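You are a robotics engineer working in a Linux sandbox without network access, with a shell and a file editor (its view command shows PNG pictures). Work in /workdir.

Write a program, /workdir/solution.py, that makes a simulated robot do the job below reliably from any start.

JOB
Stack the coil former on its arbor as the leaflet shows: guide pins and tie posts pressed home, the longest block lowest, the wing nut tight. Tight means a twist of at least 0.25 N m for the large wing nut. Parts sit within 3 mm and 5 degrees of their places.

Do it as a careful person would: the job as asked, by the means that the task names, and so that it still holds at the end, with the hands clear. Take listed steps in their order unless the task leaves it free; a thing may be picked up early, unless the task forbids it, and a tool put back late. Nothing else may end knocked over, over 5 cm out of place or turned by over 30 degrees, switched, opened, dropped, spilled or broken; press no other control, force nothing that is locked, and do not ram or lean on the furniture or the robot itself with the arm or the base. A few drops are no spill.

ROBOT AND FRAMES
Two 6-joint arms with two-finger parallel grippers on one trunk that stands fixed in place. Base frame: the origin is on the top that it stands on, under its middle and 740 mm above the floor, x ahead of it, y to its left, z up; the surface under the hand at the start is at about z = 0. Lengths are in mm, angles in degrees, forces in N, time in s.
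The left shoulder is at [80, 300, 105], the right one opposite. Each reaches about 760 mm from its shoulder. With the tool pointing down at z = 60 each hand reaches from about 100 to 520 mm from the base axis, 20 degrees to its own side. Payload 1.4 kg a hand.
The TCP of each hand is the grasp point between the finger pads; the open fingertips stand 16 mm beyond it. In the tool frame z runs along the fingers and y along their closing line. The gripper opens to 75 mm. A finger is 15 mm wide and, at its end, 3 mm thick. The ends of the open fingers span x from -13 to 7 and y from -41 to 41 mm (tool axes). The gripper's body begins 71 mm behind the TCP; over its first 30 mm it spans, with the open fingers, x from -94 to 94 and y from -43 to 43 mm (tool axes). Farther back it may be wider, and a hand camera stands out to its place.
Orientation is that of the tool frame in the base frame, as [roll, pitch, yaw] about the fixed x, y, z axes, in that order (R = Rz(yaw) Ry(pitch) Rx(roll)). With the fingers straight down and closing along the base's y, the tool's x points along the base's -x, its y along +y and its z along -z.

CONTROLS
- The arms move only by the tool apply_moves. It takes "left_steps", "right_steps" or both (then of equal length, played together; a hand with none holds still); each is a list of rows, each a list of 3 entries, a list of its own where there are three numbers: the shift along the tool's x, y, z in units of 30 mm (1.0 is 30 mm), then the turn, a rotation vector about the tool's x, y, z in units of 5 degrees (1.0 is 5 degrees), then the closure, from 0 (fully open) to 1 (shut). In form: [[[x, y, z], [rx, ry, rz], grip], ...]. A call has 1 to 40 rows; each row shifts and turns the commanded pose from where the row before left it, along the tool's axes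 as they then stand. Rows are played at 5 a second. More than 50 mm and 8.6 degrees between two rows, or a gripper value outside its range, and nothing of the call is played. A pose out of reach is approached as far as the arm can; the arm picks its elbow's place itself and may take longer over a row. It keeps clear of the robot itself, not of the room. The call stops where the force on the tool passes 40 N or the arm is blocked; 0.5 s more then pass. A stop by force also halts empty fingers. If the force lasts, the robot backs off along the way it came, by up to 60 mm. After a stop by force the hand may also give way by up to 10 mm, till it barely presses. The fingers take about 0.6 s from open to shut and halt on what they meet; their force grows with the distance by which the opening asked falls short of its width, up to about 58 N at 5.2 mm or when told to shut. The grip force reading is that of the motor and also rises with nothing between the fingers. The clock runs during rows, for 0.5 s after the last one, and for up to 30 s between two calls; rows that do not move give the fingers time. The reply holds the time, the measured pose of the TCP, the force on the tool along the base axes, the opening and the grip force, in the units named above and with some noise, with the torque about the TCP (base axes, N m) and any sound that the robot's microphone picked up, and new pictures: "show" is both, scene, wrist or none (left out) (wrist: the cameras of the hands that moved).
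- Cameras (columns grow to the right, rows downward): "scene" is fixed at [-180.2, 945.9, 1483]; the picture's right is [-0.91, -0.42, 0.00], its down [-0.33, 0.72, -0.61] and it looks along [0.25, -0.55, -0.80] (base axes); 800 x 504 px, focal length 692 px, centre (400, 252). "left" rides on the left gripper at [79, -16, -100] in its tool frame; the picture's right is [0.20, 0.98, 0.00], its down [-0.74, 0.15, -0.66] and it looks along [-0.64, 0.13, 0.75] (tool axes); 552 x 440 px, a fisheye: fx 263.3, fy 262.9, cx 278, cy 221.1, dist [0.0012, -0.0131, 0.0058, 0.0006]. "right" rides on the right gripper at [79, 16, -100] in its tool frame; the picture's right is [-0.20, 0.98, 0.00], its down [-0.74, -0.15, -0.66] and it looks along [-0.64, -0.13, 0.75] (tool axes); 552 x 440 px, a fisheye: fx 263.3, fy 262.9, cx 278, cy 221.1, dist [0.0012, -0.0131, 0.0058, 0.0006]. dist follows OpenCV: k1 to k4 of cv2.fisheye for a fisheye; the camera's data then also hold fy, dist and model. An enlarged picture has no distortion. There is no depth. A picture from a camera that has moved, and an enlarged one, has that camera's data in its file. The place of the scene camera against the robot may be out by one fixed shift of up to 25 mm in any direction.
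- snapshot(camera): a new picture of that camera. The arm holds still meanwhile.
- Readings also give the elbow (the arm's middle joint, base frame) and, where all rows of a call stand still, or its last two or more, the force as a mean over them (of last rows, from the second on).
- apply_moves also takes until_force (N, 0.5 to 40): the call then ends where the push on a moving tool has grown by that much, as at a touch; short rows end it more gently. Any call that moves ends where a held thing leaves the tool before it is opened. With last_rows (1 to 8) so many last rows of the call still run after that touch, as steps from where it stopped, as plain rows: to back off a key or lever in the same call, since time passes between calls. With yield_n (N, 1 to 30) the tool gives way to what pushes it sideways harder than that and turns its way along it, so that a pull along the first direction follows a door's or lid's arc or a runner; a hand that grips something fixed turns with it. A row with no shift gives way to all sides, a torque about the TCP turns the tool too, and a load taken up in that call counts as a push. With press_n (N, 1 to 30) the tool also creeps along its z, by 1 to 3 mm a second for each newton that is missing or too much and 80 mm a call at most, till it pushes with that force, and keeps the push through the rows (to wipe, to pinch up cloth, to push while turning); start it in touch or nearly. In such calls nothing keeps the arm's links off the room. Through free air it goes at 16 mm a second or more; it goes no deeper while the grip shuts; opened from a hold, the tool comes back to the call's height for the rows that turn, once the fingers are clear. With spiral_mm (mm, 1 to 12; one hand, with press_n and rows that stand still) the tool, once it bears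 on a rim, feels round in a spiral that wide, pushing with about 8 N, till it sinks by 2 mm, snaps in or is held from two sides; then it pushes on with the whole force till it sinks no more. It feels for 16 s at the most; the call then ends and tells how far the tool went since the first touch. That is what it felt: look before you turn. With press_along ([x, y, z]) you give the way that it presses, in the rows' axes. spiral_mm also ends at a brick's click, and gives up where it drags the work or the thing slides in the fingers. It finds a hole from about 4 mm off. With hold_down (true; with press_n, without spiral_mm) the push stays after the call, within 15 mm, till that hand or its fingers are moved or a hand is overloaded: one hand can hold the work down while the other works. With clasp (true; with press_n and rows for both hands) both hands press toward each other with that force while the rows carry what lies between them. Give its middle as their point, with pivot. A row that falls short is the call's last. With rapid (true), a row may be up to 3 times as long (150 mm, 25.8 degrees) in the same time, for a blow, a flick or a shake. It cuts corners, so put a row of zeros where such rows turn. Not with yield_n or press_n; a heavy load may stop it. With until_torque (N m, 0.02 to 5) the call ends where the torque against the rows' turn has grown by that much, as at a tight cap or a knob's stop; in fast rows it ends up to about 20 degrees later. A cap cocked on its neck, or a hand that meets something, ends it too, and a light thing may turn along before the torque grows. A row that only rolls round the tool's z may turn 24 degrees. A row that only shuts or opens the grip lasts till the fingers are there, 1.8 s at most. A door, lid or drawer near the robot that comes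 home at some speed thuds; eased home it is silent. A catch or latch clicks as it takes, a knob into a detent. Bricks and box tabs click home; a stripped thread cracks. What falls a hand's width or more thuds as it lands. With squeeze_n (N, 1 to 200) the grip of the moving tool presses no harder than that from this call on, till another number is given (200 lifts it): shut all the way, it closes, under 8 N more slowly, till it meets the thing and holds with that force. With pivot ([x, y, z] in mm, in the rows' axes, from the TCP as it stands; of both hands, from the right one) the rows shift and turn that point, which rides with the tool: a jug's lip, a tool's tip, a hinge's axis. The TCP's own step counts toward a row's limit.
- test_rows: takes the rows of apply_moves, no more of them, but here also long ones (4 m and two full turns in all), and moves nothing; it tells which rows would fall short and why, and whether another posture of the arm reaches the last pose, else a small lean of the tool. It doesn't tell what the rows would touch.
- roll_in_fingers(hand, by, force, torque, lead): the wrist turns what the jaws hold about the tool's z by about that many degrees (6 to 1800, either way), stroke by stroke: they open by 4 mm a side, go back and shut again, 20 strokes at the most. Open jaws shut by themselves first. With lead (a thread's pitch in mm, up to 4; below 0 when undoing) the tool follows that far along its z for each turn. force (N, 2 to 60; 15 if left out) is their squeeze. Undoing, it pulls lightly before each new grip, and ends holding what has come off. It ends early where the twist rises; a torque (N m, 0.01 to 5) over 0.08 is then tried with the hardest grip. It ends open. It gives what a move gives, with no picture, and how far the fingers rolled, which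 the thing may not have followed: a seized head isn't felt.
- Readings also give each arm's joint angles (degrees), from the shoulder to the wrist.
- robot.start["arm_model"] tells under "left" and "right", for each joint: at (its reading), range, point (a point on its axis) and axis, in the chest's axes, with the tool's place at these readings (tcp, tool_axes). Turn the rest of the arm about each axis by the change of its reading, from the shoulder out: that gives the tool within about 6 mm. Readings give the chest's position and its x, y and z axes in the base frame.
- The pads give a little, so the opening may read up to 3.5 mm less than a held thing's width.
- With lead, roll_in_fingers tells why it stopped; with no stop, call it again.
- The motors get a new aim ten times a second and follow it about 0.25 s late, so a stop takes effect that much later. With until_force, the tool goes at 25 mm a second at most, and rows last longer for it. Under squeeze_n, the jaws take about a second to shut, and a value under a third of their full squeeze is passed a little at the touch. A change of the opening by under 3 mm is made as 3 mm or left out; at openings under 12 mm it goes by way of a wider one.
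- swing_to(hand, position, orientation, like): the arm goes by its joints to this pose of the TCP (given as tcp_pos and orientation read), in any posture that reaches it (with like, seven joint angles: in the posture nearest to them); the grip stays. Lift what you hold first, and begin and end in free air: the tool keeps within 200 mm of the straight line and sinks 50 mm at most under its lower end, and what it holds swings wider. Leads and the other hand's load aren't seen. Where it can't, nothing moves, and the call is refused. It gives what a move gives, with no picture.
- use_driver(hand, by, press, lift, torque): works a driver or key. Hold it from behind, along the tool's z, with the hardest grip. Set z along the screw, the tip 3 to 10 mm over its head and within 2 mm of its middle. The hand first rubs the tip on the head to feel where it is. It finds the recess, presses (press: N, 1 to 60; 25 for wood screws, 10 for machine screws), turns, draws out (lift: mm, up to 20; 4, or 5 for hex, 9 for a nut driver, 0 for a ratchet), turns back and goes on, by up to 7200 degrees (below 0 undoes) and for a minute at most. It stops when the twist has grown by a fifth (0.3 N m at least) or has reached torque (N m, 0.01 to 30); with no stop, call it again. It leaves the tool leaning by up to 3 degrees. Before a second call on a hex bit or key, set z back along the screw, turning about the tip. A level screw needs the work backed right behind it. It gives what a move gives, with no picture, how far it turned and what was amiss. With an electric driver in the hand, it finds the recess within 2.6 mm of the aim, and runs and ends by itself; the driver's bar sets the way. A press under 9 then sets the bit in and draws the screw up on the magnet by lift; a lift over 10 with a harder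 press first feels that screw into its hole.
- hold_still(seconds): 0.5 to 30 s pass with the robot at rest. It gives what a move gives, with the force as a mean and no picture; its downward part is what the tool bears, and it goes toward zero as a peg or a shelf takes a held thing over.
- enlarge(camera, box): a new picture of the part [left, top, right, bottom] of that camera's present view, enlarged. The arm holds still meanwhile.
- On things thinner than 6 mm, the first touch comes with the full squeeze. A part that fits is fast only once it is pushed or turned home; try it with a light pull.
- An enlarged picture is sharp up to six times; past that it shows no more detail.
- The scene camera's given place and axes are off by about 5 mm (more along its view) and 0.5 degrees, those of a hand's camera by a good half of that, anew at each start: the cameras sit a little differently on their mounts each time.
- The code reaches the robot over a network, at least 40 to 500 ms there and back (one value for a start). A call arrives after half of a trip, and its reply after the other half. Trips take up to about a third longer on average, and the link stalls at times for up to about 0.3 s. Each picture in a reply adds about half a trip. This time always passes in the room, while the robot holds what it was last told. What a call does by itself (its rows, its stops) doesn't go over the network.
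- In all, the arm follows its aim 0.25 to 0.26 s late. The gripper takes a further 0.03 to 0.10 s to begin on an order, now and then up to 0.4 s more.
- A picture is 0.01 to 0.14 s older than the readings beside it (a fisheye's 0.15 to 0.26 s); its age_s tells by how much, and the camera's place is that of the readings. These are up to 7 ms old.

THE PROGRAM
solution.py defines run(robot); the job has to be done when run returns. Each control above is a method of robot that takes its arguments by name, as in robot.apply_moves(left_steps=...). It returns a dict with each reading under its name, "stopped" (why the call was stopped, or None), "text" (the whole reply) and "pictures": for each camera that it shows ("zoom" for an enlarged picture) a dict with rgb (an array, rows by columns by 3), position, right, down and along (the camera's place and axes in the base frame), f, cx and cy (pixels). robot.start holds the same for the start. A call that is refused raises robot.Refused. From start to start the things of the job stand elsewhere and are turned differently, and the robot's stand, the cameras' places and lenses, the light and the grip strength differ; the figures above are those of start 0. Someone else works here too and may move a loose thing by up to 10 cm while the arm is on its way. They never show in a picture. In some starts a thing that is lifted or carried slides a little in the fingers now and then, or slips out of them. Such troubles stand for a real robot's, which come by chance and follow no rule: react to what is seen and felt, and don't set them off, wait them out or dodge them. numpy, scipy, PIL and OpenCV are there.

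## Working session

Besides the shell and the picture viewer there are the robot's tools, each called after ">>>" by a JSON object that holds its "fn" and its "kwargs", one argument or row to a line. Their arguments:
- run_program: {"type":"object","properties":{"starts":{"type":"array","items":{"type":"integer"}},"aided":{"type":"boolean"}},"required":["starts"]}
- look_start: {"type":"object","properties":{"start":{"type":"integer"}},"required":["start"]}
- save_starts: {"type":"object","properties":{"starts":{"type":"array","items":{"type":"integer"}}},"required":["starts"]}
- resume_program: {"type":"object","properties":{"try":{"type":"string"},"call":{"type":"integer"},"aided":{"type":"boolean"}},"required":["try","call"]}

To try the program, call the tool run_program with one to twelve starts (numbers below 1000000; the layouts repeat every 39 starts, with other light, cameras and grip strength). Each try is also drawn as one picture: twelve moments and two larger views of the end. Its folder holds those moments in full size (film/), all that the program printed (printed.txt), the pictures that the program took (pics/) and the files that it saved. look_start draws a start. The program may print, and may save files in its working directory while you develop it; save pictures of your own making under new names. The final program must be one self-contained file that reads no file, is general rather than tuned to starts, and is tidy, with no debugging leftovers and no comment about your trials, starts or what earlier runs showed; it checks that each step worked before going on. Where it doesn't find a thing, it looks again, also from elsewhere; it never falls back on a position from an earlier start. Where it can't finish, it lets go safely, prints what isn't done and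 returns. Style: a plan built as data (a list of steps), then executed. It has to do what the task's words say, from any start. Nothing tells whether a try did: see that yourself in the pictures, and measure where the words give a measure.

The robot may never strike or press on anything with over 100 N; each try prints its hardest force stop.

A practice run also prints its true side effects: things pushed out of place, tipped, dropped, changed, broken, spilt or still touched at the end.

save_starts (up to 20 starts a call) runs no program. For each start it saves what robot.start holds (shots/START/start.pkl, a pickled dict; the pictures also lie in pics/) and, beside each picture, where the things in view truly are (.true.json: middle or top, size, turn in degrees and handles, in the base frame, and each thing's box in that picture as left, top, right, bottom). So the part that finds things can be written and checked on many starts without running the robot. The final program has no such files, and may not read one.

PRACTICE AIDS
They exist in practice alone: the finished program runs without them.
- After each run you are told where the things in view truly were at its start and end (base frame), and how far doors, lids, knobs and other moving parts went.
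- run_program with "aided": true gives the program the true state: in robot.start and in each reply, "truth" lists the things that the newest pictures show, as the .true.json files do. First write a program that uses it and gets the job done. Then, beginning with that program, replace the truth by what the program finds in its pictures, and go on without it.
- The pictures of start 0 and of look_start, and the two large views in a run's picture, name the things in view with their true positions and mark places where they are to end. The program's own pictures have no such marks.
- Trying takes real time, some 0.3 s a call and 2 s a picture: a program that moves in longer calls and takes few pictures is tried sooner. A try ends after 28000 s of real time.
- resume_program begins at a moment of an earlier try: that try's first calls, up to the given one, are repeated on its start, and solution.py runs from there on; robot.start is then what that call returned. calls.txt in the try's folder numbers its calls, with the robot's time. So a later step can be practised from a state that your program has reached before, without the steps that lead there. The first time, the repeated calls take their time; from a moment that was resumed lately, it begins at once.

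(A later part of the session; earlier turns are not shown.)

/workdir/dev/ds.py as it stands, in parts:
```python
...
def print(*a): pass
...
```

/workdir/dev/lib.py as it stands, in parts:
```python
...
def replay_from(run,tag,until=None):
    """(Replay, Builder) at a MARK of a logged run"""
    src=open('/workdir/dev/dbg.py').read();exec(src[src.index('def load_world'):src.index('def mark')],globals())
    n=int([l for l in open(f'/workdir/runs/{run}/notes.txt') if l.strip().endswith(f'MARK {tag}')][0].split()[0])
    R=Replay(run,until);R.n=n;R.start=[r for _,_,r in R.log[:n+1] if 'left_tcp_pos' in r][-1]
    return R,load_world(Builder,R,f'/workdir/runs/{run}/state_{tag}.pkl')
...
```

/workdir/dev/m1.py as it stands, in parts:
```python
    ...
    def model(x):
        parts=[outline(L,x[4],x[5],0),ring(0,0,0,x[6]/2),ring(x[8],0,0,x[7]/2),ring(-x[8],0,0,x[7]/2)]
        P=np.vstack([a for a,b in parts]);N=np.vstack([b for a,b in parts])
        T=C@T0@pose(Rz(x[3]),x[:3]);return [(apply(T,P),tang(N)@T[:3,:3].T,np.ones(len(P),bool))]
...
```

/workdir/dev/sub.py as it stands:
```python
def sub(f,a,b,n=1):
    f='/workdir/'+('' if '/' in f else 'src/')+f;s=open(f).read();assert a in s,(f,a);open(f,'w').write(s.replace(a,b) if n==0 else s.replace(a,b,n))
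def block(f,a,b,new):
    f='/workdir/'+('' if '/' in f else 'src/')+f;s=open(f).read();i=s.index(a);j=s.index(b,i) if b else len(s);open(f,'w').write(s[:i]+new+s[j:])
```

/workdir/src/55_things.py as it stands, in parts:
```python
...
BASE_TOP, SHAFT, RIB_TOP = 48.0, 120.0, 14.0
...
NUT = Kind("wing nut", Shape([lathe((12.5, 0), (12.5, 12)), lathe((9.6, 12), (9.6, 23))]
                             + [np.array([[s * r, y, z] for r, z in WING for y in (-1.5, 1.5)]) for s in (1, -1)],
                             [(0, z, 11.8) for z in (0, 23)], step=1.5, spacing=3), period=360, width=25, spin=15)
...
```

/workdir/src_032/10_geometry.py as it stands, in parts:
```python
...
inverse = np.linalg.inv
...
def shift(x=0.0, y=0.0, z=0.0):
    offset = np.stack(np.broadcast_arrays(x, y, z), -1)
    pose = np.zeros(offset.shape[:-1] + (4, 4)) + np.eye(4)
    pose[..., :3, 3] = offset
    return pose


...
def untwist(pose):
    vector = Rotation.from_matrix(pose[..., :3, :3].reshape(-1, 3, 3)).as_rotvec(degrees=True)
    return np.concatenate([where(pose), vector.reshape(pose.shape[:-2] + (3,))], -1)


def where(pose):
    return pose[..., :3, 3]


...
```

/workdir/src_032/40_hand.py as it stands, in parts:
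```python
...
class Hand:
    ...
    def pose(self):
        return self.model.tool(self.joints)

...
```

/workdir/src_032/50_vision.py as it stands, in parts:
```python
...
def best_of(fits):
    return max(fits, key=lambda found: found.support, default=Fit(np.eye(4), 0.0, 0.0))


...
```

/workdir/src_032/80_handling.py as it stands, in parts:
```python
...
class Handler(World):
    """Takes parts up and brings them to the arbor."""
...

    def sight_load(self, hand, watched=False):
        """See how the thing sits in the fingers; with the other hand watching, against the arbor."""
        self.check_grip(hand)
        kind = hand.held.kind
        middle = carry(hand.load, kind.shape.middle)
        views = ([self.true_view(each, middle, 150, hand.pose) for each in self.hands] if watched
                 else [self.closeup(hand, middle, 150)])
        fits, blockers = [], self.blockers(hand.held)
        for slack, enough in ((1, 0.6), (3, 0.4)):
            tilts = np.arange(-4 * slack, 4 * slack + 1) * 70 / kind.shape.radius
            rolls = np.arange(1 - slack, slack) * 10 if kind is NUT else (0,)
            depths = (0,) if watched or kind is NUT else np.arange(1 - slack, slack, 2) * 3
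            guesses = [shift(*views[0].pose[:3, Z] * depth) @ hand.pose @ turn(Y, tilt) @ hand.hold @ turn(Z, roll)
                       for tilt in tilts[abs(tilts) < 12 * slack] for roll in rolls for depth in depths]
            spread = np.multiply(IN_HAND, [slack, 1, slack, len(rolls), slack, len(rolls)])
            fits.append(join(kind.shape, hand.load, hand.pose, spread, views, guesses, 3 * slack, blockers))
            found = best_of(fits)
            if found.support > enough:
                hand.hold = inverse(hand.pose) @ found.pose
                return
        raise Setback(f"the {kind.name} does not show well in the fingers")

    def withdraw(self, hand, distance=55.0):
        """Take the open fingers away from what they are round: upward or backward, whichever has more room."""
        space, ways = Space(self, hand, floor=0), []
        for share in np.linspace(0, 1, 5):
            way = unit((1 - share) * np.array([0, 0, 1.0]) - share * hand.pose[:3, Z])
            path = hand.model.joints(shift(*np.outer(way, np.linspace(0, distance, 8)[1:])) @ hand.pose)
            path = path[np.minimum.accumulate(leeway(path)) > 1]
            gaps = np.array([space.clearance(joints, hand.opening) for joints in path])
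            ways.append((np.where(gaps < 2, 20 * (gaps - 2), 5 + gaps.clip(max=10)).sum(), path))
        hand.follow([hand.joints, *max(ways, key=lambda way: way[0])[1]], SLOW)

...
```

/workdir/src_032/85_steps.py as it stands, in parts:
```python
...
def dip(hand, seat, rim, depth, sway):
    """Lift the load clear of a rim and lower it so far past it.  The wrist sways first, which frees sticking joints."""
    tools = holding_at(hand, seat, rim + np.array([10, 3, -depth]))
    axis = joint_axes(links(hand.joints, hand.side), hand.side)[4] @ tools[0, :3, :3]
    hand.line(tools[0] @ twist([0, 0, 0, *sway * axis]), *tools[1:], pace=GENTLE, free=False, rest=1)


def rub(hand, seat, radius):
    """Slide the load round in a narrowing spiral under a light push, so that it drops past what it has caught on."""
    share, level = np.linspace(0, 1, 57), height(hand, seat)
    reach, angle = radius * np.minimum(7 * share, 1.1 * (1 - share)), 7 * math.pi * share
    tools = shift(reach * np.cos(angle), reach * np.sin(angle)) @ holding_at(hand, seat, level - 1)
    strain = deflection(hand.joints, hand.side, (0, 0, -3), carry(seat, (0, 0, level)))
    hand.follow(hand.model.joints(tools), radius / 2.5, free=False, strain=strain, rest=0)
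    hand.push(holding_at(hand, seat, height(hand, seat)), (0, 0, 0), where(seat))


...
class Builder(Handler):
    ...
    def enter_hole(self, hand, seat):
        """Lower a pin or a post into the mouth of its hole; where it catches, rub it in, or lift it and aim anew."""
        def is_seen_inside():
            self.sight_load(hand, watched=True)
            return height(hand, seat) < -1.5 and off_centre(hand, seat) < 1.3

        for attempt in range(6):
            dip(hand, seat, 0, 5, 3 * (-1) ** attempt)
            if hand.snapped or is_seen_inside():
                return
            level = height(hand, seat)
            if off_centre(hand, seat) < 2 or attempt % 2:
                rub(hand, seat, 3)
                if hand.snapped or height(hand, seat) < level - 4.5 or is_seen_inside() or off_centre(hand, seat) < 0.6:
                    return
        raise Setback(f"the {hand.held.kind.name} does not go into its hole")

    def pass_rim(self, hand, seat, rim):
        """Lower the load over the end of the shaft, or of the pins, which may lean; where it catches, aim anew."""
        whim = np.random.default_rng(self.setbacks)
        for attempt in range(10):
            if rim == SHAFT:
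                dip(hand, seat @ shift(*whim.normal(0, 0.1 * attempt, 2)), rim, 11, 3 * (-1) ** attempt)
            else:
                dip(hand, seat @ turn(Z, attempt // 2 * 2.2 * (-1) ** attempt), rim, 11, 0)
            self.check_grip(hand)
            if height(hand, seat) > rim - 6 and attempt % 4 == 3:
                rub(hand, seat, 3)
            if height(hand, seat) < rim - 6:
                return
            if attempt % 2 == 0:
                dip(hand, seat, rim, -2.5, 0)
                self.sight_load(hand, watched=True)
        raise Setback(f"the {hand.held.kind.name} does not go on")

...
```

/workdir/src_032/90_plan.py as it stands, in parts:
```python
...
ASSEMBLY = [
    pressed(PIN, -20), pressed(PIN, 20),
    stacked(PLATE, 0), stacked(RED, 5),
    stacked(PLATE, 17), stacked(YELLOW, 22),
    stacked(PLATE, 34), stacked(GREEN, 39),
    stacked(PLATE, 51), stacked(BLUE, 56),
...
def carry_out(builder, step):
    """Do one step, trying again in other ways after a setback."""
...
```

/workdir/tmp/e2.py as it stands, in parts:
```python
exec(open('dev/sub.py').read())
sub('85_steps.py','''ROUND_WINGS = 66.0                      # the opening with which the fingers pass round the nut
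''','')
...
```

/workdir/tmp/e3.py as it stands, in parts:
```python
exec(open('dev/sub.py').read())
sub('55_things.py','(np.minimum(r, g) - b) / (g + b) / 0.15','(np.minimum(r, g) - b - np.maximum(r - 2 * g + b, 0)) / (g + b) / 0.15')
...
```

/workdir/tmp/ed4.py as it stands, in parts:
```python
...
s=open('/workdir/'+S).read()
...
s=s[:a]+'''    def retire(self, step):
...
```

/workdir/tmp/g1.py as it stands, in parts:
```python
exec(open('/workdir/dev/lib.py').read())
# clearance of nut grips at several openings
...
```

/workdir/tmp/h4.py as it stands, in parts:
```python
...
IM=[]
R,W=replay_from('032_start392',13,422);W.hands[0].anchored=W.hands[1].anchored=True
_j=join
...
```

```bash
cd /workdir; export OMP_NUM_THREADS=1; ls -t tmp/*.py | head -5; awk '/MARK 13/{p=1} /MARK 14/{p=0} p' runs/032_start392/notes.txt | sed 's/  */ /g' | cut -c1-150 | head -40; cat > tmp/h5.py <<'E'
exec(open('/workdir/dev/lib.py').read())
R,W=replay_from('032_start392',13);W.hands[0].anchored=W.hands[1].anchored=True
code=open('/workdir/src/80_handling.py').read()
i=code.index('    def sight_load');j=code.index('    def withdraw')
import textwrap
new=textwrap.dedent(code[i:j]).replace('def sight_load','def sight2').replace('((1, 0.6), (3, 0.4))','((1, 0.66), (3, 0.4))').replace('(0,) if watched or kind is NUT else np.arange(1 - slack, slack, 2) * 3','(0,) if kind is NUT else np.arange(1 - slack, slack, 2) * 4').replace("found = best_of(fits)","found = best_of(fits);print('   pass',slack,round(fits[-1].support,2),untwist(inverse(hand.pose)@fits[-1].pose@inverse(hand.hold)).round(1))")
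exec(new)
_s=Handler.sight_load
def sl(s,h,watched=False):
    n=R.n;hold=h.hold;off=[x.model.offset for x in s.hands];t=time.time()
    print(n,'watched',watched)
    try: sight2(s,h,watched)
    except Setback as e: print(e)
    print('   new',untwist(h.hold).round(1),round(time.time()-t,1))
    R.n=n;h.hold=hold
    for x,o in zip(s.hands,off): x.model.offset=o
    _s(s,h,watched);print('   old',untwist(h.hold).round(1))
Handler.sight_load=sl
try: carry_out(W,ASSEMBLY[13])
except R.End as e: print(e)
E
python tmp/h5.py 2>&1 | head -70
```

```text
tmp/pn.py
tmp/g1.py
tmp/h4.py
tmp/h3.py
tmp/h2.py
406 1078s MARK 13
406 1078s choose tie post right -11 lean -50 [-12. -0. 40.] at [ 275. -113. 5.]
409 1091s again 0.74 [-0.6 1.3 0.3 0.1 0.1 -0.1]
414 1101s load 0.91 [-3.6 -0.5 4.4 1.7 16. 1. ] w 11.4
414 1101s placing 6 low -10.0
418 1114s load 0.92 [-0.5 -0. 0.7 0.1 -0.3 0.1] w 11.4 at [-0.4 -1.9 26.1 0. 0.4 -0.1] F -1.14
419 1120s dip 0 5 [ 0.5 -1.9 -2.3 -0.7 0. 0.2] F 0.7
421 1120s load 0.91 [-0.4 -0. 0.7 -0. -0.1 -0. ] w 11.4 at [ 1.1 -2.8 -3.2 -0.7 0.2 0.2] F 0.7
422 1125s dip 0 5 [ 0.9 -1.9 -4.1 -0.3 -0.3 0. ] F 1.2
424 1125s load 0.93 [-0.5 0. 0.2 1.2 2.5 0.8] w 11.4 at [ 2. -0.4 -4.9 1.2 -2.9 0.2] F 1.2
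424 1125s rub 3
432 1150s Setback: the tie post does not snap in.
435 1153s load 0.8 [-0.2 -0.8 8. 0.3 -0.7 -0.1] w 11.7
435 1153s placing 15 low -10.0
440 1165s load 0.69 [-1.5 -0.3 2. 0. 0.2 -0.1] w 11.7 at [ 1.6 -1.9 26. -0.5 -0.2 0.3] F -0.92
441 1171s dip 0 5 [ 1.7 -1.8 -1. -0.5 0.1 0.1] F 0.1
443 1171s load 0.7 [-0.4 -0. 0.7 0. 0.3 0. ] w 11.7 at [ 2. -2.2 -3.3 -0.4 -0.1 0.1] F 0.1
444 1177s dip 0 5 [ 2.1 -2.2 -1.8 -0.3 -0.3 0.2] F 0.5
446 1177s load 0.69 [-0.8 -0.2 1.1 -0.2 -0.1 -0.2] w 11.7 at [ 1.8 -2.5 -2.2 -0.6 -0.2 0.3] F 0.5
446 1177s rub 3
450 1193s Setback: the right hand is not where it should push.
452 1196s load 0.71 [-0.3 0.2 0.7 0. -0.1 0.2] w 11.7
452 1196s placing 15 low -10.0
457 1207s load 0.7 [-0.5 -0.1 0.6 0.3 0.2 0.1] w 11.7 at [ 0.8 -2.6 27.4 -0.2 -0.2 0.1] F -0.98
458 1214s dip 0 5 [ 0.6 -1.3 -2.3 -0.4 0.2 0.1] F -0.4
460 1214s load 0.69 [-0.3 -0.2 0.2 -0.3 -0.2 -0.3] w 11.7 at [ 1.2 -1. -3.8 -0.8 0.4 0.2] F -0.4
460 1214s rub 3
464 1229s Setback: the right hand is not where it should push.
469 1248s again 0.8 [-2. -6. 2.4 -2.8 -0.2 -0.1]
469 1248s put down at [300. 120. 33.]
469 1248s choose tie post right 17 lean 55 [-10. 0. 36.] at [278. 125. 9.]
471 1258s again 0.76 [ 0.9 -0.7 2.7 0.2 -0.6 0. ]
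476 1268s load 0.79 [-1.4 0.1 -0. 0.2 -2.3 -0.4] w 12.0
476 1268s placing 12 low -10.0
480 1283s load 0.82 [-0.5 0.2 0.1 0.1 2.4 -0.4] w 12.0 at [ 0.3 -4.6 29. -0.8 2.2 0.5] F 0.34
481 1288s dip 0 5 [ 0.8 -0.8 -1.5 -0.5 -0. 0.1] F 0.9
483 1288s load 0.84 [ 0.2 -0.1 -0.3 -0.3 0.8 0.5] w 12.0 at [ 0.4 -0.6 -1.3 0. 0.8 0.1] F 0.9
483 1288s rub 3
487 1303s HEARD snap
413 watched False
   pass 1 0.84 [-3.6 -0.5  4.4  1.7 16.   1. ]
   new [ -16.1   -2.    43.8 -170.2   -0.3  -52.1] 0.2
   old [ -16.1   -2.    43.8 -170.2   -0.3  -52.1]
416 watched True
   pass 1 0.61 [-0.4 -0.   0.4  0.1  0.3  0.1]
   pass 3 0.56 [-3.7 -0.4  6.   0.6  0.5  0.1]
   new [ -16.2   -2.1   44.3 -170.2   -0.3  -51.6] 3.0
   old [ -16.2   -2.1   44.3 -170.2   -0.3  -51.6]
419 watched True
   pass 1 0.6 [-0.5  0.   0.7  0.1  0.1  0.1]
   pass 3 0.56 [-2.5 -0.3  4.   0.5  0.4  0.2]
   new [ -16.6   -2.2   45.  -170.1   -0.4  -51.4] 2.7
   old [ -16.6   -2.2   45.  -170.1   -0.4  -51.4]
422 watched True
   pass 1 0.61 [-0.5  0.   0.4  1.2  1.6  0.8]
   pass 3 0.56 [-2.2 -0.3  3.5  0.6  0.7  0.2]
   new [ -15.8   -3.3   45.8 -169.5   -1.   -48.6] 2.7
   old [ -15.8   -3.3   45.8 -169.5   -1.   -48.6]
Setback: the tie post does not snap in.
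434 watched False
   pass 1 0.63 [ 0.9 -0.4  5.5  0.6  0.1  0.2]
   pass 3 0.79 [-1.1 -0.9  9.2  0.2 -0.5 -0.2]
   new [ -17.3   -4.3   54.9 -169.2   -0.5  -49.2] 0.9
   old [ -14.8   -4.2   51.3 -169.    -0.9  -48.3]
438 watched True
   pass 1 0.49 [-0.9 -0.2  1.9  0.1 -0.5 -0.1]
   pass 3 0.49 [-5.2 -0.2  6.7  0.3  0.7  0. ]
   new [ -16.1   -4.5   53.1 -168.7   -0.8  -49. ] 2.7
   old [ -17.8   -4.6   55.7 -168.8   -0.6  -49.2]
441 watched True
   pass 1 0.49 [-0.8 -0.2  0.7 -0.1  0.3 -0.2]
   pass 3 0.5 [-2.3 -0.5  3.4 -0.2  0.2 -0.4]
   new [ -20.    -4.7   59.1 -169.2   -0.   -48.9] 2.6
   old [ -20.    -4.7   59.1 -169.2   -0.   -48.9]
444 watched True
   pass 1 0.49 [ 0.2 -0.  -0.  -0.1 -0.1 -0.1]
   pass 3 0.49 [-2.2  0.3  1.3  0.2  1.1  0.3]
   new [ -19.9   -4.7   59.  -169.2    0.   -49.2] 2.7
   old [ -19.9   -4.7   59.  -169.2    0.   -49.2]
Setback: the right hand is not where it should push.
451 watched False
   pass 1 0.69 [-0.3  0.1  0.4 -0.1  0.  -0. ]
   new [ -20.1   -4.5   59.4 -169.3    0.   -49.1] 0.2
   old [ -20.1   -4.5   59.4 -169.3    0.   -49.1]
455 watched True
   pass 1 0.5 [-1.5  0.5 -0.3  0.7  1.7  0.7]
   pass 3 0.5 [-1.7  0.4  0.3  0.6  1.3  0.6]
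   new [ -19.8   -5.    59.7 -169.2   -0.7  -46.3] 2.9
   old [ -19.8   -5.    59.7 -169.2   -0.7  -46.3]
458 watched True
   pass 1 0.49 [-0.5  0.1  0.6 -0.1 -0.5  0. ]
   pass 3 0.48 [ 1.  -0.4  0.7 -0.5 -1.9 -0.5]
   new [ -20.8   -4.8   60.1 -169.1   -0.8  -47.1] 2.7
   old [ -21.1   -4.8   60.7 -169.1   -0.7  -47. ]
Setback: the right hand is not where it should push.
call 468: swing_to but log has apply_moves
```

```bash
cd /workdir; export OMP_NUM_THREADS=1; python - <<'E'
exec(open('dev/sub.py').read())
sub('85_steps.py','''def rub(hand, seat, radius):''','''def aim_anew(hand, seat, aim, attempt):
    """Move the aim against the side on which the load has come down beside its seat; less with each attempt."""
    miss = where(inverse(seat) @ hand.load)[:2].clip(-4, 4)
    return aim @ shift(*-miss * max(1 / (attempt + 2), 0.3))


def rub(hand, seat, radius):''')
sub('85_steps.py','''        for attempt in range(6):
            dip(hand, seat, 0, 5, 3 * (-1) ** attempt)
''','''        aim = seat
        for attempt in range(6):
            dip(hand, aim, 0, 5, 3 * (-1) ** attempt)
            aim = aim_anew(hand, seat, aim, attempt)
''')
sub('85_steps.py','''        whim = np.random.default_rng(self.setbacks)
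        for attempt in range(10):
            if rim == SHAFT:
                dip(hand, seat @ shift(*whim.normal(0, 0.1 * attempt, 2)), rim, 11, 3 * (-1) ** attempt)
''','''        aim, whim = seat, np.random.default_rng(self.setbacks)
        for attempt in range(10):
            if rim == SHAFT:
                dip(hand, aim @ shift(*whim.normal(0, 0.1 * attempt, 2)), rim, 11, 3 * (-1) ** attempt)
                aim = aim_anew(hand, seat, aim, attempt)
''')
E
cat > tmp/h6.py <<'E'
exec(open('/workdir/dev/lib.py').read())
_a=aim_anew
def aim_anew(h,seat,aim,n):
    r=_a(h,seat,aim,n);print(R.n,n,where(inverse(seat)@h.load).round(1),where(inverse(seat)@r).round(1));return r
for run,k in (('032_start399',6),('032_start394',0)):
    R,W=replay_from(run,k);W.hands[0].anchored=W.hands[1].anchored=True
    try: carry_out(W,ASSEMBLY[k])
    except R.End as e: print(e)
E
python tmp/h6.py 2>&1 | (head -12; tail -8); cat dev/build.sh
```

```text
243 0 [  0.3   1.4 120.1] [-0.1 -0.7  0. ]
247 1 [ -0.2   2.1 119.5] [-0.1 -1.4  0. ]
248 2 [  0.5   1.6 119.4] [-0.2 -1.9  0. ]
252 3 [  0.2   2.5 119.6] [-0.3 -2.6  0. ]
255 4 [ -0.6   0.1 114.3] [-0.1 -2.7  0. ]
259 5 [ -0.2   4.  119.3] [-0.  -3.8  0. ]
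260 6 [ -0.7   1.5 119.1] [ 0.2 -4.3  0. ]
264 7 [ -0.9   1.2 119.8] [ 0.4 -4.7  0. ]
267 8 [ -0.6   1.4 119.7] [ 0.6 -5.1  0. ]
271 9 [ -0.7   3.4 119.5] [ 0.8 -6.1  0. ]
Setback: the plate does not go on.
call 273: apply_moves but log has enlarge
#!/bin/bash
# build.sh [extra dev files...]  -> solution.py with the harness ; build.sh final -> clean
cd /workdir
if [ "$1" = final ]; then cat src/[0-9]*.py > solution.py; else cat src/[0-9]*.py "$@" dev/harness.py > solution.py; fi
python3 -m py_compile solution.py && wc -l solution.py
```

```bash
cd /workdir; export OMP_NUM_THREADS=1; python tmp/h6.py > tmp/o.txt 2>&1; tail -8 tmp/o.txt; awk 'length>120' src/*.py; dev/build.sh final; python -m pyflakes solution.py 2>&1 | head; grep -n "print(\|open(\|pickle\|import " solution.py; cp -r src src_033; python - <<'E'
print([(s,s%39) for s in (549,553,556,558,559,560,562,564,568,571,574,593)])
E
```

```text
264 7 [ -0.9   1.2 119.8] [ 0.4 -4.7  0. ]
267 8 [ -0.6   1.4 119.7] [ 0.6 -5.1  0. ]
271 9 [ -0.7   3.4 119.5] [ 0.8 -6.1  0. ]
Setback: the plate does not go on.
call 273: apply_moves but log has enlarge
90 0 [ 0.5 -0.2 -1. ] [-0.3  0.1  0. ]
93 1 [ 1.6 -2.6 -1.4] [-0.8  1.   0. ]
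call 101: apply_moves but log has enlarge
2295 solution.py
python3.13: No module named pyflakes
9:import contextlib
10:import functools
11:import itertools
12:import math
13:import re
14:from dataclasses import dataclass, field, replace
16:import cv2
17:import numpy as np
18:from scipy.sparse.csgraph import dijkstra
19:from scipy.spatial import ConvexHull
20:from scipy.spatial.distance import cdist
21:from scipy.spatial.transform import Rotation
1029:        def is_open(a, b):
1042:                if (a, b) not in checked and not is_open(nodes[a], nodes[b]):
2280:            print(f"Setback: {setback}.")
2291:        print("The coil former is stacked and its nut is tight.")
2294:        print(f"Stopped: {setback}. Not done: {', '.join(left)}.")
[(549, 3), (553, 7), (556, 10), (558, 12), (559, 13), (560, 14), (562, 16), (564, 18), (568, 22), (571, 25), (574, 28), (593, 8)]
```

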